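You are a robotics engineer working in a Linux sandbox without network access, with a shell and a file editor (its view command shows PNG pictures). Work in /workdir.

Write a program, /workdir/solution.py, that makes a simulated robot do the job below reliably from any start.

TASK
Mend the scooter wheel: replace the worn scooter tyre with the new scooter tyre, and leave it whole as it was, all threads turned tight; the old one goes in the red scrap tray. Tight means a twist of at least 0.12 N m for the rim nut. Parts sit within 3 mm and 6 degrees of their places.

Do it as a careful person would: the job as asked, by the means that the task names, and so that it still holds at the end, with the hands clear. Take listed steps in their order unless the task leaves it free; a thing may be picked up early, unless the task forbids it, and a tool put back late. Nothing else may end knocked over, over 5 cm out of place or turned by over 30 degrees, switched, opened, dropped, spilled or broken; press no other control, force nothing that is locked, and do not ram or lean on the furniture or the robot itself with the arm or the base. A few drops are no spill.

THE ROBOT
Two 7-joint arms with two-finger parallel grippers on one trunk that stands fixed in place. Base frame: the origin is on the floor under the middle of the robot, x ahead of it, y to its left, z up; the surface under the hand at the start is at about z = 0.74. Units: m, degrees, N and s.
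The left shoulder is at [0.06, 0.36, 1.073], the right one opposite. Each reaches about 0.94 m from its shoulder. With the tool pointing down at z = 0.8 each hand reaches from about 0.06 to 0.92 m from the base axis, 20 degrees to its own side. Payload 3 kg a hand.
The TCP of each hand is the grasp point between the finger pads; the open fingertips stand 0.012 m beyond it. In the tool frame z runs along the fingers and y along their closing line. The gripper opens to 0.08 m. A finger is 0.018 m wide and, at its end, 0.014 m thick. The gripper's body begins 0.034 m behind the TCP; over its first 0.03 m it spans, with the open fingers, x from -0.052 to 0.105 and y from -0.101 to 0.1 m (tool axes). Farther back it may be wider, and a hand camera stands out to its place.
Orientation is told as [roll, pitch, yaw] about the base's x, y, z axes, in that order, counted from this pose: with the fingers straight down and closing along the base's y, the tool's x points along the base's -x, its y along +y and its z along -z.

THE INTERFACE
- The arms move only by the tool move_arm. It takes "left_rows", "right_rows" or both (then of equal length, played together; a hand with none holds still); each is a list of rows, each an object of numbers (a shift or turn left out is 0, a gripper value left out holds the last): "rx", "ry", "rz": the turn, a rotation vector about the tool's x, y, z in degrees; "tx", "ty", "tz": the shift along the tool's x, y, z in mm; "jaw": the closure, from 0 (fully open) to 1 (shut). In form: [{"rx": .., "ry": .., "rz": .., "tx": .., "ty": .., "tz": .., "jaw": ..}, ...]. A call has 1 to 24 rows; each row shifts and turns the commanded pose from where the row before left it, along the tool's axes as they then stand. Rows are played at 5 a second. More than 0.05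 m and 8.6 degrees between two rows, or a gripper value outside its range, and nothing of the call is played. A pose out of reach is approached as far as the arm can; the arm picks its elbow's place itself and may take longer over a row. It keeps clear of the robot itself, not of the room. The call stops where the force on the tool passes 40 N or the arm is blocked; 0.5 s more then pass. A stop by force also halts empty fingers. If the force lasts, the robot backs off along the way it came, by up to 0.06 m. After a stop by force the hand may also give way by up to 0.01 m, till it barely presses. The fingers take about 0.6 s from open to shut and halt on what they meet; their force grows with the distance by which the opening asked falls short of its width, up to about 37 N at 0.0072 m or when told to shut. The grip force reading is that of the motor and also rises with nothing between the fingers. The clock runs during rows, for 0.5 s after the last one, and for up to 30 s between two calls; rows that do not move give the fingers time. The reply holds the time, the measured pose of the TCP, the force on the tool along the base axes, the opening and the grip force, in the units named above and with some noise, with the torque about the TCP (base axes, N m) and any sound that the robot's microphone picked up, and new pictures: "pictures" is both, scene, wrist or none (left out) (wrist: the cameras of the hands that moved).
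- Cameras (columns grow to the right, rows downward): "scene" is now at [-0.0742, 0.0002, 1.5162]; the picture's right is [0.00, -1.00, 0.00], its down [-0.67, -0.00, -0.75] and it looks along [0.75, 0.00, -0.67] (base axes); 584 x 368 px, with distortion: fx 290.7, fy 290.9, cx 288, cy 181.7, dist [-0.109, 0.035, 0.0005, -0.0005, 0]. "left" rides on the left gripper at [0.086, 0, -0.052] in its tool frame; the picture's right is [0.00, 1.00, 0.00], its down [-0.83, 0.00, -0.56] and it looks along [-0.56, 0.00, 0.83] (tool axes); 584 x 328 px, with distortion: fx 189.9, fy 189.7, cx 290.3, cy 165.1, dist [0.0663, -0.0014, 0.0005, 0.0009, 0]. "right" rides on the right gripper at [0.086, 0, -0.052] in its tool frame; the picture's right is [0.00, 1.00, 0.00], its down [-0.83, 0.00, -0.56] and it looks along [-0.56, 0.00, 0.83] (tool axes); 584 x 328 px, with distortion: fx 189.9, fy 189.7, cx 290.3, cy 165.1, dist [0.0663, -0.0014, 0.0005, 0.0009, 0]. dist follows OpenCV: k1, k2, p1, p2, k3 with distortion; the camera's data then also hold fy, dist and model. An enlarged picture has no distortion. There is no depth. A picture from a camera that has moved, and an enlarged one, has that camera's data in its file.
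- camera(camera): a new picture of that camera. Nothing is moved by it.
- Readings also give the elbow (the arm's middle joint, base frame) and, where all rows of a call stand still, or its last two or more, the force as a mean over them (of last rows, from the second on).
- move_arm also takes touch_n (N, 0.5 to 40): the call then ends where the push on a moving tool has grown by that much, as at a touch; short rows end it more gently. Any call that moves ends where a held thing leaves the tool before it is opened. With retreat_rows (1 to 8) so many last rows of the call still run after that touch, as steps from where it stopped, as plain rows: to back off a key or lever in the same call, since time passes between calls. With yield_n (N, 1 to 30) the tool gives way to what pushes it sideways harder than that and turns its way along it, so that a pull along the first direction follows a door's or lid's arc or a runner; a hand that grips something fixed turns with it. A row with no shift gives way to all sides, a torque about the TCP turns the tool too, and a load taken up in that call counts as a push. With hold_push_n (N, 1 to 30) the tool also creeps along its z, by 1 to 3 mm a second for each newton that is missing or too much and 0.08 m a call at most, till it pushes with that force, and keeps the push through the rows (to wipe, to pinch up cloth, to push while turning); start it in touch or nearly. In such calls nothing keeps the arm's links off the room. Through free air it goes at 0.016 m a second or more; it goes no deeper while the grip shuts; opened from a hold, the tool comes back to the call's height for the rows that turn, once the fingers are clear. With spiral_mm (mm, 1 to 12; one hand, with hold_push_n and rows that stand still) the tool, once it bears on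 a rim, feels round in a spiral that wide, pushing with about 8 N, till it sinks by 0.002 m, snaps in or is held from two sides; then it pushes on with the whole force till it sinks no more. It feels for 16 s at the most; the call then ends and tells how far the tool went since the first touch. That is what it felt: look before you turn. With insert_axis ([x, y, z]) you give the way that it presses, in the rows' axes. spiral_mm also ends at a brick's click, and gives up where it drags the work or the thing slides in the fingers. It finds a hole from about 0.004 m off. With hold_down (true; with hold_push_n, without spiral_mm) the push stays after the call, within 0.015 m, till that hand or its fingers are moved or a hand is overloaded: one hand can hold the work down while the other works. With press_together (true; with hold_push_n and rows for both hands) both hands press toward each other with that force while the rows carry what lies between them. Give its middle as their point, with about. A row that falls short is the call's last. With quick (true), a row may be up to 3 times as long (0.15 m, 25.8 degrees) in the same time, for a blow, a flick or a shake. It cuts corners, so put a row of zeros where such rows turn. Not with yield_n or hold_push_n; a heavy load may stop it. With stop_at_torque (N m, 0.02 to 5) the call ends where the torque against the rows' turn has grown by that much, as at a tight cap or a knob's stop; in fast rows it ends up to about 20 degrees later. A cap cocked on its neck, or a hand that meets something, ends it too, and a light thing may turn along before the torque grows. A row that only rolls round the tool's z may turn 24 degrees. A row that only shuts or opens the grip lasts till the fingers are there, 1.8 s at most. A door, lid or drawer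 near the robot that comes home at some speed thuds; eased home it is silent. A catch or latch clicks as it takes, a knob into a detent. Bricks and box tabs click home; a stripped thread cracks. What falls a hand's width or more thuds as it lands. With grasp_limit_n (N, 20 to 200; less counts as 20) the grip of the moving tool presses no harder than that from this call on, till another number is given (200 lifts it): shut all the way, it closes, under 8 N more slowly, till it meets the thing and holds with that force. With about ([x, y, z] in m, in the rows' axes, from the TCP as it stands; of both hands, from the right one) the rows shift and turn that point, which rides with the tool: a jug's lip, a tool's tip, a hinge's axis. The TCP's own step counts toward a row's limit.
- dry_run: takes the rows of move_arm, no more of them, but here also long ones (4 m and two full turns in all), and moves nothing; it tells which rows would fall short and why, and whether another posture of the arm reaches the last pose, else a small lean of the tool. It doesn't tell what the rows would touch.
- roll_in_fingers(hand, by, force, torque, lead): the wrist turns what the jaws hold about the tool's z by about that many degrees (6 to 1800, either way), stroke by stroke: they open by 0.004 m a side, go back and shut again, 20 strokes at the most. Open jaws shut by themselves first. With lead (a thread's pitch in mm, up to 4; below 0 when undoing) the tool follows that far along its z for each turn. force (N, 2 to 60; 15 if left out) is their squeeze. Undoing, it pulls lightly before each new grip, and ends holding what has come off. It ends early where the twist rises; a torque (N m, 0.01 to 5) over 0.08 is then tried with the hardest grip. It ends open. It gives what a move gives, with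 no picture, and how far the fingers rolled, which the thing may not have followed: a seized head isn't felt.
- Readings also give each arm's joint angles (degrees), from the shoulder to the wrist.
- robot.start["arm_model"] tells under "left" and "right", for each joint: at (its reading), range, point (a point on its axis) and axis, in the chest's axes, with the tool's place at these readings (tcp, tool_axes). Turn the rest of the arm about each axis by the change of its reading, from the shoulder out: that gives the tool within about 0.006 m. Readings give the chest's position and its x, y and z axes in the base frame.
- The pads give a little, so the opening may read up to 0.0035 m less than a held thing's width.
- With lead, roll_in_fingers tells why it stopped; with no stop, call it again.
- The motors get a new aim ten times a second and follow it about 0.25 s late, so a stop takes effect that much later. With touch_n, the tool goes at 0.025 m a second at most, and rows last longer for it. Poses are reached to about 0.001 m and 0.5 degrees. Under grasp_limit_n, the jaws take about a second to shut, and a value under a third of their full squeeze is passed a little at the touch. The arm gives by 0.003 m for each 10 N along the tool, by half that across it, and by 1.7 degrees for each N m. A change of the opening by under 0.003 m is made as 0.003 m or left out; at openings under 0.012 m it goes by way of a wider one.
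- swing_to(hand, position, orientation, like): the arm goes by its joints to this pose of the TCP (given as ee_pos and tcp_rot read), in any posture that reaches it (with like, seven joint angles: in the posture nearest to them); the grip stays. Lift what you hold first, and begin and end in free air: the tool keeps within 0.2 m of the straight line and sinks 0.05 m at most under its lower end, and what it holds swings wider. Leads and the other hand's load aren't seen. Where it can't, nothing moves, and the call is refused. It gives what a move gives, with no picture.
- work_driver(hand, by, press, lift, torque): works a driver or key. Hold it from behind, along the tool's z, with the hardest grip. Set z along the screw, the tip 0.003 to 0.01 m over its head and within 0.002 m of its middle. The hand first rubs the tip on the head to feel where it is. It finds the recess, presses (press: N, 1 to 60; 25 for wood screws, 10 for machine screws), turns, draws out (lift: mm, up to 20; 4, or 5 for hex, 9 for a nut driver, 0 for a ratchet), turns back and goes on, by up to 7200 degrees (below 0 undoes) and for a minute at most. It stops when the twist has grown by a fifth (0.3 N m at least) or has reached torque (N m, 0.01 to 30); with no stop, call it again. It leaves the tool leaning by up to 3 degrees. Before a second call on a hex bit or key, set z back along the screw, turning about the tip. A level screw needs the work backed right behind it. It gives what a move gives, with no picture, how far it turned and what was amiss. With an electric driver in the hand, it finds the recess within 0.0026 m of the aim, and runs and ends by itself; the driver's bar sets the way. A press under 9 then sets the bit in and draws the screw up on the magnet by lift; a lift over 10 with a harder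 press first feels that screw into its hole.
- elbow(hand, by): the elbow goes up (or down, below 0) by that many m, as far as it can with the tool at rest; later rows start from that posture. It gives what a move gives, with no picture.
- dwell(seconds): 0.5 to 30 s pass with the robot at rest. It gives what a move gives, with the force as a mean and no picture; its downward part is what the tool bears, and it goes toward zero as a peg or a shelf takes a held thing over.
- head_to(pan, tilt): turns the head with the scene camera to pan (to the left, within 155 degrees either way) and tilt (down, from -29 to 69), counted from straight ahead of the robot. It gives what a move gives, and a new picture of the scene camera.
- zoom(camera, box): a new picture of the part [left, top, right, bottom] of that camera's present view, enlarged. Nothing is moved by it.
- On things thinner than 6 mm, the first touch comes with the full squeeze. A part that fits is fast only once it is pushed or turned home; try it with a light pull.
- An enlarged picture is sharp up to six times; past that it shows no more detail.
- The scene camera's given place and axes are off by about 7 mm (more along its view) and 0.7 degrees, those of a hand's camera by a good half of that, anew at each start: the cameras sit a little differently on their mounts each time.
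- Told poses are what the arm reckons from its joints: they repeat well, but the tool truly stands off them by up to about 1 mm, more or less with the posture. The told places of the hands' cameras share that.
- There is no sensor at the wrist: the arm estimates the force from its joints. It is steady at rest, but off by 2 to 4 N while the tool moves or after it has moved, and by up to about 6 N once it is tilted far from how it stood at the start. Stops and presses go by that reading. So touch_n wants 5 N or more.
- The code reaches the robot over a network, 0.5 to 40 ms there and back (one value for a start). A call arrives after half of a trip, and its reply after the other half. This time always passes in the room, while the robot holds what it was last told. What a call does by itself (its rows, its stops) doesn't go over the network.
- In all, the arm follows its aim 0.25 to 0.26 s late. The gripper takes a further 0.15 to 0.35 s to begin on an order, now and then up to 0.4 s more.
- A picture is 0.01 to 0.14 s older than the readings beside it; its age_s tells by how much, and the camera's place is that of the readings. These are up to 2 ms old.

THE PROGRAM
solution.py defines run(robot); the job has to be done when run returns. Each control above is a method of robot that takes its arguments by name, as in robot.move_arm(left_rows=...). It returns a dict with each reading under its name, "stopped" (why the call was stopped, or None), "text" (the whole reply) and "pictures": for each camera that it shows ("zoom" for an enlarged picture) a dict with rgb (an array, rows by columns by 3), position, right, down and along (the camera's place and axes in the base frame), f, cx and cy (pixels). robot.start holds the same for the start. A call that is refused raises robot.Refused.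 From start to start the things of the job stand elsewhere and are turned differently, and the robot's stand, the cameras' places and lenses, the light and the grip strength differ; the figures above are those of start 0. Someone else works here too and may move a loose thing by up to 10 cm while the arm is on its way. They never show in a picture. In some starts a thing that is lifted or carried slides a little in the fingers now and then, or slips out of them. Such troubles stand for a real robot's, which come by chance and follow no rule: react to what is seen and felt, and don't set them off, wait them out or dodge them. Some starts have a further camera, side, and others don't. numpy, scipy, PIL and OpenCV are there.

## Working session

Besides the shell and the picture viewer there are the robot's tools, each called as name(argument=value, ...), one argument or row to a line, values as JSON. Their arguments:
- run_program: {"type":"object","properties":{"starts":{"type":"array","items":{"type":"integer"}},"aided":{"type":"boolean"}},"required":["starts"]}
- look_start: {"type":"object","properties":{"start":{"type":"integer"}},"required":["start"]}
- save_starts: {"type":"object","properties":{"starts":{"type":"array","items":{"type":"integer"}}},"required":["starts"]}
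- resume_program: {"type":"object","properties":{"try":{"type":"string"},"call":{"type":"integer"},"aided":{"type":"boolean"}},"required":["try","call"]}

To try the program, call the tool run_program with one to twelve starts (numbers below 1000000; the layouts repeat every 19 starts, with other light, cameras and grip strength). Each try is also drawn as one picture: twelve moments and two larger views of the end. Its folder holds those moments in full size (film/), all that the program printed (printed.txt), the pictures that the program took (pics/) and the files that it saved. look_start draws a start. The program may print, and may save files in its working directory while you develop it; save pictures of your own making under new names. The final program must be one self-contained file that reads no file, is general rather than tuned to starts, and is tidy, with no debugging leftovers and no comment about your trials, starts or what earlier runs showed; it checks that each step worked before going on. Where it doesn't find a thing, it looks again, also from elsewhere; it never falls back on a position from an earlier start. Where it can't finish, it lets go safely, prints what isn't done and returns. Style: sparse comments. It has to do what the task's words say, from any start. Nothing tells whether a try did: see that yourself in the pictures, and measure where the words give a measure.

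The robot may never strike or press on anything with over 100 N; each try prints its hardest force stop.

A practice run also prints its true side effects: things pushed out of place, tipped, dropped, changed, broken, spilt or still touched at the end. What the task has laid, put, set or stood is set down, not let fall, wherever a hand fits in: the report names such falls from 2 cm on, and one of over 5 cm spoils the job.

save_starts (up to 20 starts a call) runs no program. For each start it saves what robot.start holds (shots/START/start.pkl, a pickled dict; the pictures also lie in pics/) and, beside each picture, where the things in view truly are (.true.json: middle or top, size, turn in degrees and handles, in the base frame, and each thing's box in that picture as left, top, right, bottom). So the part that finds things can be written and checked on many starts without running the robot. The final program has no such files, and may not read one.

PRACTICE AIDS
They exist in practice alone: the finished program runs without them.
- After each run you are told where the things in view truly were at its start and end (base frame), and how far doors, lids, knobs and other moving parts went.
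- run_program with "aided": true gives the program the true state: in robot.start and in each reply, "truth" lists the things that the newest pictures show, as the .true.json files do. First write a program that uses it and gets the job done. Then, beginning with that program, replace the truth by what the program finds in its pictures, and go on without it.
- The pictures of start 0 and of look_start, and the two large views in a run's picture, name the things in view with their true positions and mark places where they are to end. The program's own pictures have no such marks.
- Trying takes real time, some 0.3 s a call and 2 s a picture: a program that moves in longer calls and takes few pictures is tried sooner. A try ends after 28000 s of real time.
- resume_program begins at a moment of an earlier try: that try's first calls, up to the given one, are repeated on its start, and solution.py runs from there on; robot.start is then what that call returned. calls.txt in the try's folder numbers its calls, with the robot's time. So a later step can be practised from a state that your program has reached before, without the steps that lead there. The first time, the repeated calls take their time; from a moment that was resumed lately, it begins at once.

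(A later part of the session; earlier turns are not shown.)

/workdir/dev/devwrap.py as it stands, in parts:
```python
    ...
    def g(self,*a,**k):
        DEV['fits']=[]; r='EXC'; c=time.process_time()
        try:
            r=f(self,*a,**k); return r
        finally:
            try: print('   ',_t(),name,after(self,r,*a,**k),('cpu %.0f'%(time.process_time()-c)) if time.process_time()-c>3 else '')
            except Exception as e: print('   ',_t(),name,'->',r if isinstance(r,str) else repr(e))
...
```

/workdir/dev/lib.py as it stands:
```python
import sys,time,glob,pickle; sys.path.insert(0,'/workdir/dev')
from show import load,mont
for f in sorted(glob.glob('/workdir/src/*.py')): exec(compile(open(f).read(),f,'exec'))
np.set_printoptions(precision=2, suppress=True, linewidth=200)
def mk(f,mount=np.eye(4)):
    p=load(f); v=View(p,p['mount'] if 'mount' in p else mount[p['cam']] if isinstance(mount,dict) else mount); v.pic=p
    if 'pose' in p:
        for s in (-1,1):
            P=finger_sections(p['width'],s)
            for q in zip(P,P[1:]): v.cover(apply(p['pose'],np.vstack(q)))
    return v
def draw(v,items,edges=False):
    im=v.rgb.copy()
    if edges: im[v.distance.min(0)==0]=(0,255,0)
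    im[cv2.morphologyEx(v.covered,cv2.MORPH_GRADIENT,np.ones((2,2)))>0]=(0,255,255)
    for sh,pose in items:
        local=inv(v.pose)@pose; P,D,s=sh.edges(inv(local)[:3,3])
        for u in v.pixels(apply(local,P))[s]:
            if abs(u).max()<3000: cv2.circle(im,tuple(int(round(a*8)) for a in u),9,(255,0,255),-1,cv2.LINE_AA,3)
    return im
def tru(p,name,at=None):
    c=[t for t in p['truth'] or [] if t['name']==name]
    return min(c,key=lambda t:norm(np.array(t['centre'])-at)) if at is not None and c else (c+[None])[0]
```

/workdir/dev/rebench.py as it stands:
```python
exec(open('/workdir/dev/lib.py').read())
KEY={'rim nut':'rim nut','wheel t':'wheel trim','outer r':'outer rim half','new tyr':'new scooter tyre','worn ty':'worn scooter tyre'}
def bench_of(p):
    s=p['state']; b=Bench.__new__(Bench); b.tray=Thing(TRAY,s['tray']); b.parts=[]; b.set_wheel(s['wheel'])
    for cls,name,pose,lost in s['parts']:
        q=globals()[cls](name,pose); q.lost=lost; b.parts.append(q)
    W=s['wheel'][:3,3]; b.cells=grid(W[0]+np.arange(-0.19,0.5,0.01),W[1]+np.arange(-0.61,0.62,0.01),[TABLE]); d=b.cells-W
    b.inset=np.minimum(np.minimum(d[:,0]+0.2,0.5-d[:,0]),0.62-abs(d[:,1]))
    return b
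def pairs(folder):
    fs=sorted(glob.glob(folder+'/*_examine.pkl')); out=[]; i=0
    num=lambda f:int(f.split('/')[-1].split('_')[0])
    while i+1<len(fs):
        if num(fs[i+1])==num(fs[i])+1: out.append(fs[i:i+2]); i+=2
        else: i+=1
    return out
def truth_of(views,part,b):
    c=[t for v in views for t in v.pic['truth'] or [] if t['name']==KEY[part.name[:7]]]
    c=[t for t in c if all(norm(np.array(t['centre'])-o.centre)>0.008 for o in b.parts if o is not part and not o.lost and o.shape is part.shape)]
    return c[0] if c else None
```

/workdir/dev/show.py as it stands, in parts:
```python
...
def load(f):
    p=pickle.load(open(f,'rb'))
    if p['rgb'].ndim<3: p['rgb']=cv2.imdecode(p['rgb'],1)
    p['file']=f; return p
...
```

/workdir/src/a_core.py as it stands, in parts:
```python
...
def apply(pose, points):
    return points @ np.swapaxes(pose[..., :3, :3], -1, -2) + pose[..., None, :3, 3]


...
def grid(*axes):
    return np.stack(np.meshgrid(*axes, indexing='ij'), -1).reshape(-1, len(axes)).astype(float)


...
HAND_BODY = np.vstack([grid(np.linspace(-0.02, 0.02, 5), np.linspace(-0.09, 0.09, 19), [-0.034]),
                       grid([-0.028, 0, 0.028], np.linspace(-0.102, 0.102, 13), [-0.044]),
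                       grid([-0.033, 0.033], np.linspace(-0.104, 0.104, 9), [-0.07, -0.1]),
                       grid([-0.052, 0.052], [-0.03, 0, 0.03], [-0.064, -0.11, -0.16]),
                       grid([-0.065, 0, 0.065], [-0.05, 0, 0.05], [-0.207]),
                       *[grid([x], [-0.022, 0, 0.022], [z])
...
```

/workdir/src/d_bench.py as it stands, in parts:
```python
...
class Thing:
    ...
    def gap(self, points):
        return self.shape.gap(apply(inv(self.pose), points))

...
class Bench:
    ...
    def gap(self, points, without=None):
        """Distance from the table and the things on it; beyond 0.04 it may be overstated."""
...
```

run_program(
  starts=[57,58,59,60,61,62,63,64,65,66,70,73],
  aided=true,
)

```text
start 57: the program ran to its end; ended at 954 s after 437 calls; force stops 0; side effects: sw rim on the floor; picture: runs/018_start57/film.png
truly, at the start (base frame, m): new scooter tyre middle [0.746, 0.354, 0.765], turned 102.0 degrees; outer rim half middle [0.74, 0.03, 0.822], turned -90.0 degrees; wheel trim middle [0.74, 0.03, 0.852], turned -90.0 degrees; worn scooter tyre middle [0.74, 0.03, 0.795], turned -90.0 degrees; red scrap tray top [0.8, -0.3, 0.744], turned -90.0 degrees; scrap tray middle [0.8, -0.3, 0.754], turned -90.0 degrees
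truly, at the end (base frame, m): new scooter tyre middle [0.746, 0.354, 0.765], turned 102.0 degrees; outer rim half middle [-7.472, 1.861, 0.014], turned 159.0 degrees; rim nut middle [0.82, 0.229, 0.751], turned 30.0 degrees; rim nut middle [0.769, 0.205, 0.751], turned 30.0 degrees; rim nut middle [0.73, 0.17, 0.751], turned 35.0 degrees; rim nut middle [0.706, 0.25, 0.749], turned 143.0 degrees; wheel trim middle [0.68, 0.53, 0.762], turned -77.0 degrees; worn scooter tyre middle [0.74, 0.03, 0.795], turned -90.0 degrees; red scrap tray top [0.8, -0.3, 0.744], turned -90.0 degrees

start 58: the program ran to its end; ended at 1968 s after 1101 calls; force stops 0; side effects: none; picture: runs/018_start58/film.png
truly, at the start (base frame, m): new scooter tyre middle [0.82, 0.436, 0.765], turned -175.0 degrees; outer rim half middle [0.74, 0.08, 0.822], turned -90.0 degrees; wheel trim middle [0.74, 0.08, 0.852], turned -90.0 degrees; worn scooter tyre middle [0.74, 0.08, 0.795], turned -90.0 degrees; red scrap tray top [0.8, -0.25, 0.744], turned -90.0 degrees
truly, at the end (base frame, m): new scooter tyre middle [0.74, 0.08, 0.795], turned 176.0 degrees; outer rim half middle [0.74, 0.08, 0.822], turned -92.0 degrees; rim nut middle [0.66, -0.077, 0.751], turned -105.0 degrees; rim nut middle [0.764, 0.104, 0.835], turned 18.0 degrees; rim nut middle [0.66, 0.449, 0.751], turned 30.0 degrees; rim nut middle [0.681, 0.398, 0.749], turned 152.0 degrees; wheel trim middle [0.821, 0.251, 0.762], turned -86.0 degrees; worn scooter tyre middle [0.797, -0.25, 0.769], turned -141.0 degrees; red scrap tray top [0.798, -0.251, 0.744], turned -90.0 degrees

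start 59: the program ran to its end; ended at 582 s after 238 calls; force stops 0; side effects: none; picture: runs/018_start59/film.png
truly, at the start (base frame, m): new scooter tyre middle [0.751, 0.294, 0.765], turned -179.0 degrees; outer rim half middle [0.74, 0.03, 0.822], turned -90.0 degrees; wheel trim middle [0.74, 0.03, 0.852], turned -90.0 degrees; worn scooter tyre middle [0.74, 0.03, 0.795], turned -90.0 degrees; red scrap tray top [0.8, -0.3, 0.744], turned -90.0 degrees; scrap tray middle [0.8, -0.3, 0.754], turned -90.0 degrees
truly, at the end (base frame, m): new scooter tyre middle [0.751, 0.294, 0.765], turned -179.0 degrees; outer rim half middle [0.741, 0.029, 0.822], turned -90.0 degrees; rim nut middle [0.772, 0.023, 0.832], turned -5.0 degrees; rim nut middle [0.682, 0.152, 0.751], turned 30.0 degrees; rim nut middle [0.716, 0.054, 0.835], turned -90.0 degrees; rim nut middle [0.671, 0.123, 0.751], turned 30.0 degrees; wheel trim middle [0.61, -0.12, 0.762], turned -137.0 degrees; worn scooter tyre middle [0.74, 0.03, 0.795], turned -90.0 degrees; red scrap tray top [0.8, -0.3, 0.744], turned -90.0 degrees

start 60: the program ran to its end; ended at 693 s after 305 calls; force stops 1, the hardest at 40 N; side effects: none; picture: runs/018_start60/film.png
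truly, at the start (base frame, m): new scooter tyre middle [0.805, 0.585, 0.765], turned 64.0 degrees; outer rim half middle [0.79, 0.13, 0.822], turned -90.0 degrees; wheel trim middle [0.79, 0.13, 0.852], turned -90.0 degrees; worn scooter tyre middle [0.79, 0.13, 0.795], turned -90.0 degrees; red scrap tray top [0.85, -0.2, 0.744], turned -90.0 degrees
truly, at the end (base frame, m): new scooter tyre middle [0.805, 0.585, 0.765], turned 64.0 degrees; outer rim half middle [0.799, 0.349, 0.754], turned -90.0 degrees; rim nut middle [0.72, 0.48, 0.751], turned 30.0 degrees; rim nut middle [0.721, 0.43, 0.751], turned 45.0 degrees; rim nut middle [0.719, -0.03, 0.751], turned -31.0 degrees; rim nut middle [0.77, 0.449, 0.751], turned 120.0 degrees; wheel trim middle [0.66, 0.29, 0.762], turned -85.0 degrees; worn scooter tyre middle [0.799, 0.094, 0.824], turned -105.0 degrees; red scrap tray top [0.85, -0.2, 0.744], turned -90.0 degrees

start 61: the program ran to its end; ended at 807 s after 445 calls; force stops 0; side effects: none; picture: runs/018_start61/film.png
truly, at the start (base frame, m): new scooter tyre middle [0.788, 0.395, 0.765], turned 51.0 degrees; outer rim half middle [0.74, 0.03, 0.822], turned -90.0 degrees; wheel trim middle [0.74, 0.03, 0.852], turned -90.0 degrees; worn scooter tyre middle [0.74, 0.03, 0.795], turned -90.0 degrees; red scrap tray top [0.8, -0.3, 0.744], turned -90.0 degrees; scrap tray middle [0.8, -0.3, 0.754], turned -90.0 degrees
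truly, at the end (base frame, m): new scooter tyre middle [0.788, 0.395, 0.765], turned 51.0 degrees; outer rim half middle [0.74, 0.03, 0.822], turned -90.0 degrees; rim nut middle [0.666, 0.437, 0.749], turned 150.0 degrees; rim nut middle [0.716, 0.054, 0.835], turned -90.0 degrees; rim nut middle [0.717, 0.521, 0.749], turned -120.0 degrees; wheel trim middle [0.831, 0.211, 0.762], turned -103.0 degrees; worn scooter tyre middle [0.74, 0.03, 0.795], turned -90.0 degrees; red scrap tray top [0.8, -0.3, 0.744], turned -90.0 degrees

start 62: the program ran to its end; ended at 140 s after 70 calls; force stops 0; side effects: sw trim on the floor; sw trim does not stay where it was left; picture: runs/018_start62/film.png
truly, at the start (base frame, m): new scooter tyre middle [0.779, 0.171, 0.765], turned -19.0 degrees; outer rim half middle [0.74, -0.07, 0.822], turned -90.0 degrees; wheel trim middle [0.74, -0.07, 0.852], turned -90.0 degrees; worn scooter tyre middle [0.74, -0.07, 0.795], turned -90.0 degrees; red scrap tray top [0.8, -0.4, 0.744], turned -90.0 degrees; scrap tray middle [0.8, -0.4, 0.754], turned -90.0 degrees
truly, at the end (base frame, m): new scooter tyre middle [0.78, 0.173, 0.765], turned -21.0 degrees; outer rim half middle [0.74, -0.07, 0.822], turned -90.0 degrees; rim nut middle [0.764, -0.094, 0.836], turned -90.0 degrees; rim nut middle [0.764, -0.046, 0.836], turned -90.0 degrees; rim nut middle [0.716, -0.046, 0.835], turned -90.0 degrees; rim nut middle [0.716, -0.094, 0.836], turned -90.0 degrees; wheel trim middle [-0.07, 0.56, 0.05], turned -125.0 degrees; worn scooter tyre middle [0.74, -0.07, 0.795], turned -90.0 degrees; red scrap tray top [0.8, -0.4, 0.744], turned -90.0 degrees

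start 63: the program ran to its end; ended at 1125 s after 569 calls; force stops 0; side effects: none; picture: runs/018_start63/film.png
truly, at the start (base frame, m): new scooter tyre middle [0.802, 0.398, 0.765], turned 157.0 degrees; outer rim half middle [0.74, 0.08, 0.822], turned -90.0 degrees; wheel trim middle [0.74, 0.08, 0.852], turned -90.0 degrees; worn scooter tyre middle [0.74, 0.08, 0.795], turned -90.0 degrees; red scrap tray top [0.8, -0.25, 0.744], turned -90.0 degrees; scrap tray middle [0.8, -0.25, 0.754], turned -90.0 degrees
truly, at the end (base frame, m): new scooter tyre middle [0.802, 0.398, 0.765], turned 157.0 degrees; outer rim half middle [0.66, 0.26, 0.754], turned -108.0 degrees; rim nut middle [0.66, 0.43, 0.751], turned 45.0 degrees; rim nut middle [0.77, 0.259, 0.749], turned 177.0 degrees; rim nut middle [0.775, 0.226, 0.749], turned 80.0 degrees; rim nut middle [0.659, 0.37, 0.751], turned -92.0 degrees; wheel trim middle [0.61, -0.099, 0.762], turned 99.0 degrees; worn scooter tyre middle [0.747, 0.044, 0.824], turned -108.0 degrees; red scrap tray top [0.8, -0.25, 0.744], turned -90.0 degrees

start 64: the program ran to its end; ended at 797 s after 343 calls; force stops 0; side effects: none; picture: runs/018_start64/film.png
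truly, at the start (base frame, m): new scooter tyre middle [0.819, 0.401, 0.765], turned -59.0 degrees; outer rim half middle [0.74, -0.02, 0.822], turned -90.0 degrees; wheel trim middle [0.74, -0.02, 0.852], turned -90.0 degrees; worn scooter tyre middle [0.74, -0.02, 0.795], turned -90.0 degrees; red scrap tray top [0.8, -0.35, 0.744], turned -90.0 degrees
truly, at the end (base frame, m): new scooter tyre middle [0.819, 0.401, 0.765], turned -59.0 degrees; outer rim half middle [0.646, 0.139, 0.754], turned 177.0 degrees; rim nut middle [0.639, -0.23, 0.751], turned 30.0 degrees; rim nut middle [0.669, -0.18, 0.751], turned 16.0 degrees; rim nut middle [0.64, -0.28, 0.751], turned -89.0 degrees; rim nut middle [0.759, -0.18, 0.751], turned 90.0 degrees; wheel trim middle [0.751, -0.56, 0.762], turned -121.0 degrees; worn scooter tyre middle [0.74, -0.021, 0.795], turned -85.0 degrees; red scrap tray top [0.8, -0.35, 0.744], turned -90.0 degrees

start 65: the program ran to its end; ended at 622 s after 273 calls; force stops 0; side effects: none; picture: runs/018_start65/film.png
truly, at the start (base frame, m): new scooter tyre middle [0.9, 0.398, 0.765], turned -35.0 degrees; outer rim half middle [0.74, 0.03, 0.822], turned -90.0 degrees; wheel trim middle [0.74, 0.03, 0.852], turned -90.0 degrees; worn scooter tyre middle [0.74, 0.03, 0.795], turned -90.0 degrees; red scrap tray top [0.8, -0.3, 0.744], turned -90.0 degrees
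truly, at the end (base frame, m): new scooter tyre middle [0.9, 0.398, 0.765], turned -35.0 degrees; outer rim half middle [0.75, 0.25, 0.754], turned -91.0 degrees; rim nut middle [0.767, 0.146, 0.751], turned 31.0 degrees; rim nut middle [0.661, 0.179, 0.751], turned 60.0 degrees; rim nut middle [0.77, 0.35, 0.751], turned 30.0 degrees; rim nut middle [0.641, 0.229, 0.751], turned 30.0 degrees; wheel trim middle [0.67, 0.39, 0.762], turned -86.0 degrees; worn scooter tyre middle [0.74, -0.035, 0.822], turned -112.0 degrees; red scrap tray top [0.8, -0.3, 0.744], turned -90.0 degrees

start 66: the program ran to its end; ended at 1212 s after 587 calls; force stops 0; side effects: sw nut0 on the floor; picture: runs/018_start66/film.png
truly, at the start (base frame, m): new scooter tyre middle [0.792, 0.461, 0.765], turned -66.0 degrees; outer rim half middle [0.79, 0.13, 0.822], turned -90.0 degrees; wheel trim middle [0.79, 0.13, 0.852], turned -90.0 degrees; worn scooter tyre middle [0.79, 0.13, 0.795], turned -90.0 degrees; red scrap tray top [0.85, -0.2, 0.744], turned -90.0 degrees; scrap tray middle [0.85, -0.2, 0.754], turned -90.0 degrees
truly, at the end (base frame, m): new scooter tyre middle [0.79, 0.13, 0.795], turned -109.0 degrees; outer rim half middle [0.791, 0.131, 0.822], turned -90.0 degrees; rim nut middle [0.814, 0.154, 0.835], turned 21.0 degrees; rim nut middle [0.719, 0.035, 0.751], turned 31.0 degrees; rim nut middle [0.681, -0.061, 0.751], turned -45.0 degrees; wheel trim middle [0.729, 0.64, 0.762], turned -68.0 degrees; worn scooter tyre middle [0.848, -0.201, 0.769], turned -155.0 degrees; red scrap tray top [0.85, -0.2, 0.744], turned -90.0 degrees

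start 70: the program ran to its end; ended at 544 s after 221 calls; force stops 0; side effects: none; picture: runs/018_start70/film.png
truly, at the start (base frame, m): new scooter tyre middle [0.809, 0.322, 0.765], turned -141.0 degrees; outer rim half middle [0.74, -0.07, 0.822], turned -90.0 degrees; wheel trim middle [0.74, -0.07, 0.852], turned -90.0 degrees; worn scooter tyre middle [0.74, -0.07, 0.795], turned -90.0 degrees; red scrap tray top [0.8, -0.4, 0.744], turned -90.0 degrees; scrap tray middle [0.8, -0.4, 0.754], turned -90.0 degrees
truly, at the end (base frame, m): new scooter tyre middle [0.809, 0.322, 0.765], turned -141.0 degrees; outer rim half middle [0.74, -0.07, 0.822], turned -90.0 degrees; rim nut middle [0.732, -0.195, 0.751], turned 30.0 degrees; rim nut middle [0.66, -0.23, 0.751], turned 15.0 degrees; rim nut middle [0.713, -0.073, 0.832], turned 15.0 degrees; rim nut middle [0.781, -0.231, 0.751], turned 165.0 degrees; wheel trim middle [0.73, -0.611, 0.762], turned -102.0 degrees; worn scooter tyre middle [0.74, -0.07, 0.795], turned -90.0 degrees; red scrap tray top [0.8, -0.4, 0.744], turned -90.0 degrees

start 73: the program ran to its end; ended at 1465 s after 775 calls; force stops 1, the hardest at 49 N; side effects: none; picture: runs/018_start73/film.png
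truly, at the start (base frame, m): new scooter tyre middle [0.728, 0.315, 0.765], turned 53.0 degrees; outer rim half middle [0.74, -0.07, 0.822], turned -90.0 degrees; wheel trim middle [0.74, -0.07, 0.852], turned -90.0 degrees; worn scooter tyre middle [0.74, -0.07, 0.795], turned -90.0 degrees; red scrap tray top [0.8, -0.4, 0.744], turned -90.0 degrees
truly, at the end (base frame, m): new scooter tyre middle [0.728, 0.315, 0.765], turned 53.0 degrees; outer rim half middle [0.66, 0.12, 0.754], turned -74.0 degrees; rim nut middle [0.67, -0.231, 0.751], turned 120.0 degrees; rim nut middle [0.72, -0.241, 0.751], turned 165.0 degrees; rim nut middle [0.806, -0.265, 0.749], turned -130.0 degrees; wheel trim middle [0.741, -0.61, 0.762], turned -103.0 degrees; worn scooter tyre middle [0.781, -0.133, 0.818], turned -98.0 degrees; red scrap tray top [0.8, -0.4, 0.744], turned -90.0 degrees
```

```bash
cd /workdir && cat > dev/brief.sh <<'EOF'
#!/bin/bash
# compact story of a run
for d in "$@"; do echo "== $d"; grep -v "^   \|slipped out\|^done\|^not done" $d/log.txt | sed 's/: found at \[.*\], tilted by \([0-9]*\) degrees/ f\1/; s/rim nut /n/g; s/wheel trim/trim/g; s/outer rim half/rim/g; s/ row [0-9]*//; s/DROP /\nD:/' | tr '\n' '|' | sed 's/||/|/g' | cut -c1-1500; echo; done
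EOF
chmod +x dev/brief.sh; dev/brief.sh runs/018_*
```

```text
== runs/018_start57
|D:trim|trim f16|D:n1|n1 f0|D:n2|the n2 is nowhere to be seen; going on for now|D:n3|n3 f0|D:n4|n4 f0|n4: the fingers met something on their way to it|n4 f0|D:rim|rim f179|stopped: there is no place to put the rim|

== runs/018_start58
|D:trim|trim f0|D:n1|n1 f0|D:n2|n2 f96|n2 f96|n2 f93|n2 f93|n2 f96|n2 f97|n2 f93|n2 f96|n2 f92|n2 f96|n2 f96|n2 f98|n2 f99|the n2 could not be brought to its place; going on for now|D:n3|n3 f0|n3: it does not come free|n3 f0|n3: something lies on its spot|D:n4|n4 f0|D:rim|rim f34|D:worn tyre|worn tyre f0|the n2 is nowhere to be seen; going on for now|D:new tyre|new tyre f0|D:rim|rim f0|n1: the fingers met something on their way to it|n1 f0|D:n1|n1 f0|n1: the fingers met something on their way to it|n1 f0|stopped: the n2 is nowhere to be seen|

== runs/018_start59
|D:trim|trim f180|trim: the jaws stopped at 0.0210 m, which is not its width|trim f180|D:n1|n1 f0|D:n2|n2 f0|n2: the fingers met something on their way to it|n2 f0|n2: the fingers met something on their way to it|n2 f0|n2: the fingers met something on their way to it|n2 f0|n2: it is not seen where it should be|n2 f0|the n2 lies where no hand can take it; going on for now|D:n3|n3 f96|stopped: the n3 lies where no hand can take it|

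== runs/018_start60
|D:trim|trim f14|D:n1|n1 f0|D:n2|n2 f19|D:n3|n3 f0|D:n4|n4 f96|D:rim|rim f30|D:worn tyre|worn tyre f127|stopped: the worn tyre lies where no hand can take it|

== runs/018_start61
|D:trim|trim f13|n1: it does not come free|n1 f0|D:n1|n1 f98|the n1 lies where no hand can take it; going on for now|n2: it does not come free|n2 f0|D:n2|n2 f91|n2 f93|n2 f95|n2 f93|n2: something lies on its spot|n2: something lies on its spot|n2 f96|n2 f96|n2 f96|n2 f93|n2 f96|n2 f96|the n2 could not be brought to its place; going on for now|D:n3|n3 f93|n3: something lies on its spot|n3 f98|n3 f93|n3: something lies on its spot|n3: something lies on its spot|stopped: there is no place to put the n3|

== runs/018_start62
|D:trim|trim f172|stopped: there is no place to put the trim|

== runs/018_start63
|D:trim|trim f180|trim: the jaws stopped at 0.0211 m, which is not its width|trim f180|trim: the jaws stopped at 0.0211 m, which is not its width|trim f180|trim: the jaws stopped at 0.0211 m, which is not its width|trim f179|D:n1|n1 f94|n1 f96|n1 f96|n1 f94|n1 f96|n1 f96|n1 f99|n1 f96|n1 f96|n1 f97|n1 f99|n1 f96|n1 f96|the n1 could not be brought to its place; going on for now|D:n2|n2 f0|n2: it does not come free|n2 f0|n2: something lies on its spot|D:n3|n3 f0|D:n4|n4 f96|the n4 lies where no hand can take it; going on for now|D:rim|rim f17|D:worn tyre|worn tyre f141|stopped: the worn tyre lies where no hand can take it|

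== runs/018_start64
|D:trim|trim f9|D:n1|n1 f0|D:n2|n2 f0|D:n3|n3 f0|D:n4|n4 f0|n4: it does not come free|n4 f0|n4: it does not come free|n4 f0|n4: it does not come free|n4 f0|n4: it does not come free|n4 f0|D:rim|rim f0|D:worn tyre|worn tyre f123|stopped: the worn tyre lies where no hand can take it|

== runs/018_start65
|D:trim|trim f59|D:n1|n1 f0|D:n2|n2 f0|D:n3|n3 f0|D:n4|n4 f0|D:rim|rim f0|D:worn tyre|worn tyre f131|stopped: the worn tyre lies where no hand can take it|

== runs/018_start66
trim f0|D:trim|trim f48|D:n1|n1 f0|D:n2|n2 f0|D:n3|n3 f0|D:n4|n4 f0|D:rim|rim f24|D:worn tyre|worn tyre f0|D:new tyre|new tyre f0|D:rim|rim f0|D:n1|n1 f0|n2: the fingers met something on their way to it|n2 f0|n2: it is not seen where it should be|n2 f0|n2: it is not seen where it should be|n2 f0|n2: it is not seen where it should be|n2 f0|n2: it is not seen where it should be|n2 f0|n2: it is not seen where it should be|n2 f0|n2: it is not seen where it should be|n2 f0|n2: it is not seen where it should be|n2 f0|D:n2|n2 f0|n2: it is not seen where it should be|n2 f0|n2: the fingers met something on their way to it|n2 f0|n2: it is not seen where it should be|n2 f0|n2: it is not seen where it should be|n2 f0|n2: it is not seen where it should be|stopped: the n2 could not be brought to its place|

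== runs/018_start70
|D:trim|trim f13|D:n1|n1 f0|D:n2|n2 f0|D:n3|n3 f0|D:n4|n4 f99|stopped: the n4 lies where no hand can take it|

== runs/018_start73
|D:trim|trim f58|D:n1|n1 f95|D:n2|n2 f95|n2 f98|n2 f97|n2 f94|n2 f96|n2 f96|n2 f93|n2 f96|n2 f91|n2: it is not seen where it should be|n2 f94|n2: it is not seen where it should be|n2 f92|n2 f95|n2 f97|the n2 could not be brought to its place; going on for now|n3: it does not come free|n3 f0|D:n3|n3 f100|n3: it is not seen where it should be|n3 f86|n3 f94|n3 f96|n3 f94|n3 f95|n3 f96|n3 f96|n3 f95|n3 f91|n3: it is not seen where it should be|n3 f91|n3: it is not seen where it should be|n3 f94|the n3 could not be brought to its place; going on for now|D:n4|n4 f0|n4: it does not come free|n4 f0|n4: it does not come free|n4 f0|n4: it does not come free|n4 f0|n4: something lies on its spot|D:rim|rim f0|D:worn tyre|worn tyre: stopped in (right hand): the force on the tool passed its limit at 49 N (the readings are from after the stop); the commanded pose is now the measured one|worn tyre f129|stopped: the worn tyre lies where no hand can take it|
```

```bash
cd /workdir && s(){ awk "/$2/{f=1} f{print; if(++n>=$3) exit}" runs/018_start$1/log.txt | cut -c1-185 | sed 's/^ *//; s/: the force on the tool changed by as much as was asked; the comm[a-z]*/ touch/'; echo; }; s 57 "DROP outer" 12; s 62 "DROP wheel" 14;  s 58 "DROP rim nut 2" 26; s 57 "DROP rim nut 2" 8
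```

```text
DROP outer rim half row 4
outer rim half: it slipped out of the fingers
[890] hunt #130 n1 at [0.67   0.1397 0.752 ] -> 0.89 [0.6046 0.2301 0.7529] tilt 179 
[896] hunt #132 n2 at [0.6046 0.2301 0.7529] -> 0.89 [0.6047 0.2294 0.7533] tilt 179 
outer rim half: found at [0.605 0.229 0.753], tilted by 179 degrees
[896] find err [-0.3 -0.6 -0.7] tilt 179/180 cpu 4
[896] choose outer rim half left lean 180 usual False tilt 1 spare 0.236 
[900] confirm #133 outer rim half [0.8] [0.6046 0.2289 0.7673] err [-0.4 -0.9 -0.7] tilt 179/180 
[909] grasp l [0.6055 0.2292 0.7691] lean 1 twist -43 w 0.0592 F [ 0.9 -1.   0.4] 
[922] confirm #134 outer rim half [0.52] [ 0.6611 -0.0004  1.0316] err [ 0.4 -0.4 -0.4] tilt 90/90 
[928] grasp r [ 0.662  -0.0307  1.0309] lean 90 twist -73 w 0.0288 F [ 2.2 -1.5 -2.8] 
stopped: there is no place to put the outer rim half

DROP wheel trim row 4
wheel trim: it slipped out of the fingers
[64] hunt #12 n1 at [ 0.7298 -0.2206  0.752 ] -> 0.89 [ 0.7453 -0.3208  0.7678] tilt 171 cpu 9
[78] hunt #14 n2 at [ 0.7453 -0.3208  0.7678] -> 0.82 [ 0.7444 -0.3205  0.768 ] tilt 172 cpu 4
wheel trim: found at [ 0.744 -0.321  0.768], tilted by 172 degrees
[78] find err [-0.6 -0.5  0. ] tilt 172/171 cpu 14
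[78] choose wheel trim right lean 180 usual False tilt 8 spare 0.115 
[84] confirm #15 wheel trim [0.68] [ 0.7445 -0.3245  0.7898] err [-0.7 -1.3  0. ] tilt 172/171 
[89] grasp r [ 0.7446 -0.3223  0.7787] lean 8 twist 46 w 0.0207 F [ 1.3  0.5 -1.5] 
[102] confirm #16 wheel trim [0.83] [ 0.6608 -0.0101  1.0316] err [ 0.1 -0.1  0.5] tilt 90/91 
[107] grasp l [0.6616 0.0321 1.0315] lean 90 twist 73 w 0.0328 F [1.8 0.8 3.2] 
stopped: there is no place to put the wheel trim
not done: take off the wheel trim; take off the rim nuts; take off the outer rim half; put the worn tyre in the scrap tray; fit the new tyre; fit the outer rim half; fit and tighten the
[124] call 65 stand_clear   touch [0.6615, 0.0324, 0.8725] [1.1, 0.2, 4.8]

DROP rim nut 2 row 5
[264] call 105 travel ['heard: thud']  [0.6982, 0.2278, 0.8904] [-0.1, 2.2, 0.6]
rim nut 2: it slipped out of the fingers
[268] hunt #25 n1 at [0.7001 0.2199 0.752 ] -> 0.54 [0.6586 0.2621 0.7431] tilt 89 
[274] hunt #27 n2 at [0.6586 0.2621 0.7431] -> 0.73 [0.6601 0.2644 0.7487] tilt 96 
rim nut 2: found at [0.66  0.264 0.749], tilted by 96 degrees
[274] find err [ 0.1  0.4 -0.3] tilt 96/96 cpu 3
[274] choose rim nut 2 left lean -90 usual False tilt 6 spare 0.178 
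[280] confirm #28 rim nut 2 [0.55] [0.657  0.2745 0.7498] err [ 1.1  0.4 -0.3] tilt 96/96 
[284] grasp l [0.6623 0.2641 0.757 ] lean 6 twist -14 w 0.0163 F [1.3 1.8 2.6] 
[290] check_hold #29 [0.68, 0.66] change 3.9 hold [ 3.4  0.1 -2. ] err [-1.   1.2  2.4] tilt 90/89 
[294] call 124 set_down   touch [0.6833, 0.3987, 0.7583] [0.9, 1.4, 2.1]
[294] set_down off [0.4 0.6 2.3] l [0.6833 0.3987 0.7583] lean 0 twist 11 w 0.0163 F [0.9 1.4 2.1] 
[298] hunt #30 n1 at [0.6701 0.3999 0.752 ] -> 0.78 [0.6796 0.3996 0.7516] tilt 100 
[304] hunt #32 n2 at [0.6796 0.3996 0.7516] -> 0.73 [0.6811 0.3987 0.7488] tilt 96 
rim nut 2: found at [0.681 0.399 0.749], tilted by 96 degrees
[304] find err [ 0.1 -0.3 -0.2] tilt 96/96 cpu 3
[304] choose rim nut 2 left lean -90 usual False tilt 6 spare 0.157 
[309] confirm #33 rim nut 2 [0.54] [0.6712 0.4046 0.7499] err [-0.8 -0.6 -0.2] tilt 96/96 
[314] grasp l [0.6814 0.3974 0.7579] lean 6 twist 7 w 0.0163 F [0.6 1.2 1.2] 
[318] check_hold #34 [0.65, 0.65] change 3.8 hold [ 3.1 -0.2 -2.2] err [-2.3  1.5  2.7] tilt 90/90 
[321] call 143 set_down   touch [0.683, 0.3989, 0.7588] [2.0, 2.1, 0.2]
[321] set_down off [0.2 0.4 3. ] l [0.683  0.3989 0.7588] lean 0 twist 11 w 0.0163 F [2.  2.1 0.2] 
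[326] hunt #35 n1 at [0.6701 0.3999 0.752 ] -> 0.77 [0.6816 0.3996 0.7511] tilt 101 
[332] hunt #37 n2 at [0.6816 0.3996 0.7511] -> 0.76 [0.6828 0.3988 0.7492] tilt 93 
rim nut 2: found at [0.683 0.399 0.749], tilted by 93 degrees

DROP rim nut 2 row 4
rim nut 2: it slipped out of the fingers
[265] hunt #25 n1 at [0.76   0.1097 0.752 ] -> 0.43 [0.7755 0.2045 0.763 ] tilt 52 
[271] hunt #27 n2 at [0.7755 0.2045 0.763 ] -> 0.34 [0.7591 0.2073 0.7662] tilt 109 
[274] hunt #28 n1 at [0.78   0.0897 0.764 ] -> 0.56 [0.7044 0.2418 0.7569] tilt 56 
[280] hunt #30 n2 at [0.7044 0.2418 0.7569] -> 0.53 [0.7067 0.2502 0.7471] tilt 66 
[284] hunt #31 n1 at [0.73   0.1097 0.764 ] -> 0.58 [0.7185 0.0776 0.8292] tilt 148 
[289] hunt #33 n2 at [0.7185 0.0776 0.8292] -> 0.43 [0.7126 0.0642 0.8611] tilt 56 
```

```bash
cd /workdir && cat > dev/s.sh <<'EOF'
#!/bin/bash
# s.sh RUN_start PATTERN BEFORE AFTER [occurrence]
f=runs/$1/log.txt; n=$(grep -n -- "$2" $f | sed -n "${5:-1}p" | cut -d: -f1); sed -n "$((n>$3?n-$3:1)),$((n+$4))p" $f | sed 's/^ *//; s/[d)]*: the force on the tool changed by as much as was asked; the comm[a-z]*/ touch/; s/  */ /g; s/rim nut /n/' | cut -c1-170; echo
EOF
chmod +x dev/s.sh; dev/s.sh 018_start64 "not come free" 4 12; dev/s.sh 018_start58 "not come free" 3 12; dev/s.sh 018_start58 "fingers met" 4 1;  dev/s.sh 018_start58 "fingers met" 4 1 2; dev/s.sh 018_start57 "fingers met" 4 1; dev/s.sh 018_start59 "fingers met" 6 1;  dev/s.sh 018_start66 "fingers met" 4 12
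```

```text
[519] find err [-0.5 0. 0.2] tilt 0/0 cpu 5
[527] confirm #48 n4 [0.9] [0.716 0.0039 0.8316] err [-0. -0.1 -0.4] tilt 0/0 
[545] grasp r [0.7159 0.0039 0.8569] lean 0 twist -134 w 0.0145 F [ 2. 0.7 -0.6] 
[548] call 224 pick touch [0.7156, 0.0034, 0.8569] [-0.9, 1.4, -1.5]
n4: it does not come free
[552] hunt #49 n1 at [ 0.7198 -0.0002 0.848 ] -> 0.88 [0.7153 0.0023 0.8443] tilt 1 
[559] hunt #51 n2 at [0.7153 0.0023 0.8443] -> 0.83 [0.7158 0.0041 0.8431] tilt 1 
n4: found at [0.716 0.004 0.843], tilted by 0 degrees
[559] find err [-0.4 0.3 0.1] tilt 0/0 cpu 4
[567] confirm #52 n4 [0.9] [0.716 0.0039 0.8312] err [-0. -0.1 -0.8] tilt 0/0 
[584] grasp r [0.7158 0.0039 0.8562] lean 0 twist -137 w 0.0145 F [-2.1 -1.2 -0.1] 
[587] call 243 pick touch [0.7159, 0.004, 0.8566] [0.1, 0.6, -0.7]
n4: it does not come free
[592] hunt #53 n1 at [ 0.7198 -0.0002 0.848 ] -> 0.89 [0.7158 0.0034 0.8424] tilt 1 
[598] hunt #55 n2 at [0.7158 0.0034 0.8424] -> 0.82 [0.7156 0.0042 0.8429] tilt 1 
n4: found at [0.715 0.004 0.843], tilted by 0 degrees
[598] find err [-0.5 0.3 -0.1] tilt 0/0 cpu 4

[728] confirm #97 n3 [0.85] [0.764 0.0559 0.8325] err [ 0. -0.1 0.5] tilt 0/0 
[746] grasp l [0.7647 0.056 0.8566] lean 0 twist -113 w 0.0145 F [0.9 1. 0.9] 
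[748] call 398 pick touch [0.7645, 0.0562, 0.8569] [-2.7, 2.3, 0.0]
n3: it does not come free
[753] hunt #98 n1 at [0.7601 0.0599 0.848 ] -> 0.64 [ 0.7962 -0.0016 0.7464] tilt 59 
[771] hunt #100 n2 at [ 0.7962 -0.0016 0.7464] -> 0.00 [0.7641 0.1039 0.834 ] tilt 0 
[781] hunt #101 n1 at [0.7701 0.0699 0.8 ] -> 0.78 [0.7631 0.057 0.8453] tilt 6 
[791] hunt #103 n2 at [0.7631 0.057 0.8453] -> 0.80 [0.764 0.0559 0.8438] tilt 1 
n3: found at [0.764 0.056 0.844], tilted by 0 degrees
[791] find err [ 0. -0.2 0.8] tilt 0/0 cpu 8
[799] confirm #104 n3 [0.85] [0.7641 0.0563 0.8329] err [0.1 0.3 0.9] tilt 0/0 
[817] grasp l [0.7639 0.0558 0.8561] lean 0 twist -118 w 0.0145 F [ 0.9 1.5 -0.1] 
[826] check_hold #105 [0.85, 0.84] change 1.7 hold [ 0.2 -0.2 -1.7] err [-0.4 0.3 0.3] tilt 0/1 
[829] call 432 set_down touch [0.6829, 0.3983, 0.7797] [0.8, 0.1, 2.8]
[830] call 433 set_down touch [0.6818, 0.3983, 0.7798] [1.1, 1.2, 0.4]
[830] set_down off [ 1.5 -1.6 17. ] l [0.6818 0.3983 0.7798] lean 0 twist -19 w 0.0145 F [1.1 1.2 0.4] 

[1478] confirm #229 n1 [0.84] [0.7343 0.2229 0.74 ] err [ 0.3 -0.1 0. ] tilt 0/0 
[1479] confirm #230 n1 [0.88] [0.7342 0.2229 0.74 ] err [ 0.2 -0.1 0. ] tilt 0/0 
[1483] call 788 reach_in touch [0.734, 0.2231, 0.7693] [1.7, 1.0, 2.2]
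[1484] call 789 reach_in touch [0.7346, 0.2227, 0.7687] [1.9, 0.9, 1.7]
n1: the fingers met something on their way to it
[1487] hunt #231 n1 at [0.7401 0.2199 0.752 ] -> 0.79 [0.7312 0.2276 0.7594] tilt 6 

[1520] choose n1 left lean -15 usual False tilt 15 spare 0.108 
[1528] confirm #238 n1 [0.89] [0.7386 0.1937 0.74 ] err [-0.4 -0.3 0. ] tilt 0/0 
[1531] call 820 reach_in touch [0.739, 0.1956, 0.7642] [0.5, 2.4, -0.1]
[1532] call 821 reach_in touch [0.7394, 0.1954, 0.7642] [-0.9, 1.1, 1.3]
n1: the fingers met something on their way to it
[1536] hunt #239 n1 at [0.7401 0.1899 0.752 ] -> 0.73 [0.7381 0.1955 0.7571] tilt 10 

[832] choose n4 left lean -15 usual False tilt 15 spare 0.110 
[838] confirm #122 n4 [0.78] [0.727 0.1425 0.74 ] err [ 0. -0.5 0. ] tilt 0/0 
[842] call 369 reach_in touch [0.7274, 0.1446, 0.7643] [0.8, 1.5, 0.6]
[843] call 370 reach_in touch [0.7271, 0.1448, 0.7645] [1.6, 2.3, 0.2]
n4: the fingers met something on their way to it
[847] hunt #123 n1 at [0.73 0.1397 0.752 ] -> 0.71 [0.7262 0.144 0.7512] tilt 1 

n2: found at [0.671 0.123 0.751], tilted by 0 degrees
[337] find err [ 0.2 -0. 0. ] tilt 0/0 cpu 4
[337] choose n2 left lean -15 usual False tilt 15 spare 0.174 
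[344] confirm #34 n2 [0.89] [0.6714 0.1225 0.74 ] err [ 0.4 -0.5 0. ] tilt 0/0 
[348] call 151 reach_in touch [0.6708, 0.1236, 0.7643] [-0.6, -0.4, 1.1]
[349] call 152 reach_in touch [0.6709, 0.1236, 0.7641] [-0.5, -0.5, 1.5]
n2: the fingers met something on their way to it
[352] hunt #35 n1 at [0.6696 0.13 0.752 ] -> 0.61 [0.6704 0.1243 0.7512] tilt 6 

[971] confirm #85 n2 [0.78] [0.7193 0.0349 0.74 ] err [ 0.3 -0.1 0. ] tilt 0/0 
[972] confirm #86 n2 [0.82] [0.7194 0.0349 0.74 ] err [ 0.4 -0.1 0. ] tilt 0/0 
[976] call 464 reach_in touch [0.7198, 0.0347, 0.7747] [0.3, -1.4, -0.9]
[977] call 465 reach_in touch [0.72, 0.0348, 0.7747] [1.1, -2.3, -0.2]
n2: the fingers met something on their way to it
[982] hunt #87 n1 at [0.7203 0.0399 0.752 ] -> 0.71 [0.719 0.0349 0.7513] tilt 1 
[989] hunt #89 n2 at [0.719 0.0349 0.7513] -> 0.82 [0.7194 0.035 0.751 ] tilt 0 
n2: found at [0.719 0.035 0.751], tilted by 0 degrees
[989] find err [0.5 0. 0. ] tilt 0/0 
[989] choose n2 left lean 15 usual False tilt 15 spare 0.062 
[993] confirm #90 n2 [0.08] [0.7195 0.035 0.74 ] err [0.5 0. 0. ] tilt 0/0 
n2: it is not seen where it should be
[996] hunt #91 n1 at [0.7203 0.0399 0.752 ] -> 0.65 [0.7221 0.0355 0.748 ] tilt 85 
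[1005] hunt #93 n2 at [0.7221 0.0355 0.748 ] -> 0.79 [0.7195 0.035 0.7515] tilt 0 
n2: found at [0.719 0.035 0.751], tilted by 0 degrees
[1005] find err [ 0.5 -0. 0. ] tilt 0/0 cpu 4
[1005] choose n2 left lean 15 usual False tilt 15 spare 0.062 
```

```bash
cd /workdir && cat > /tmp/t2.py <<'EOF'
exec(open('/workdir/dev/rebench.py').read())
np.set_printoptions(precision=3)
for f,p in (('58/230',[0.7346, 0.2227, 0.7687]),('58/238',[0.7394, 0.1954, 0.7642]),('57/122',[0.7271, 0.1448, 0.7645]),('59/034',[0.6709, 0.1236, 0.7641]),('66/086',[0.72, 0.0348, 0.7747])):
    pic=load(f'runs/018_start{f}_confirm.pkl'); b=bench_of(pic); T=pic['pose'].copy(); T[:3,3]=p
    print(f,'wheel in tool',apply(inv(T),b.wheel[None,:3,3]+0.055*Z)[0],'model gap %.4f'%b.gap(apply(T,HAND_BODY)).min())
    xs=np.array([-0.052,-0.045,-0.04,-0.033,-0.028,-0.02,0.02,0.028,0.033,0.04,0.052])
    for y in (-0.08,-0.04,0,0.04,0.08):
        P=grid(xs,[y],np.arange(-0.03,-0.12,-0.001)).reshape(len(xs),-1,3); g=b.gap(apply(T,P))<0
        if g.any(): print('  y',y,[(int(x*1000),-30-int(len(r)-1-r[::-1].argmax())) for x,r in zip(xs,g) if r.any()])
EOF
python3 /tmp/t2.py; python3 - <<'EOF'
import cv2,glob
fs=sorted(glob.glob('/workdir/runs/018_start66/film/*')); print(fs[:3],len(fs))
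a=cv2.imread('/workdir/start0/pics/000_scene.png'); print(a.shape)
EOF
```

```text
58/230 wheel in tool [-0.125 -0.07  -0.026] model gap 0.0031
  y -0.08 [(-52, -51), (-45, -50), (-40, -48), (-33, -45), (-28, -35)]
  y -0.04 [(-52, -51), (-45, -48), (-40, -46), (-33, -37)]
58/238 wheel in tool [-0.12  -0.001 -0.   ] model gap 0.0055
  y -0.04 [(-52, -41), (-45, -40), (-40, -36)]
  y 0 [(-52, -44), (-45, -44), (-40, -43), (-33, -40), (-28, -35)]
  y 0.04 [(-52, -41), (-45, -40), (-40, -35)]
  y 0.08 [(40, -31), (52, -34)]
57/122 wheel in tool [-0.12   0.008  0.001] model gap 0.0067
  y -0.04 [(-52, -38), (-45, -34)]
  y 0 [(-52, -43), (-45, -43), (-40, -42), (-33, -38), (-28, -32)]
  y 0.04 [(-52, -41), (-45, -40), (-40, -38), (-33, -31)]
59/034 wheel in tool [-0.119  0.014 -0.001] model gap 0.0059
  y -0.04 [(-52, -38), (-45, -31)]
  y 0 [(-52, -44), (-45, -43), (-40, -42), (-33, -38), (-28, -32)]
  y 0.04 [(-52, -43), (-45, -42), (-40, -41), (-33, -35)]
  y 0.08 [(52, -35)]
66/086 wheel in tool [-0.116 -0.022 -0.02 ] model gap 0.0011
  y -0.08 [(-52, -41), (-45, -39), (-40, -32)]
  y -0.04 [(-52, -44), (-45, -44), (-40, -44), (-33, -42), (-28, -39)]
  y 0 [(-52, -44), (-45, -44), (-40, -44), (-33, -41), (-28, -39)]
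  y 0.04 [(-52, -40), (-45, -34)]
['/workdir/runs/018_start66/film/00_0s.png', '/workdir/runs/018_start66/film/01_33s.png', '/workdir/runs/018_start66/film/02_70s.png'] 12
(368, 584, 3)
```

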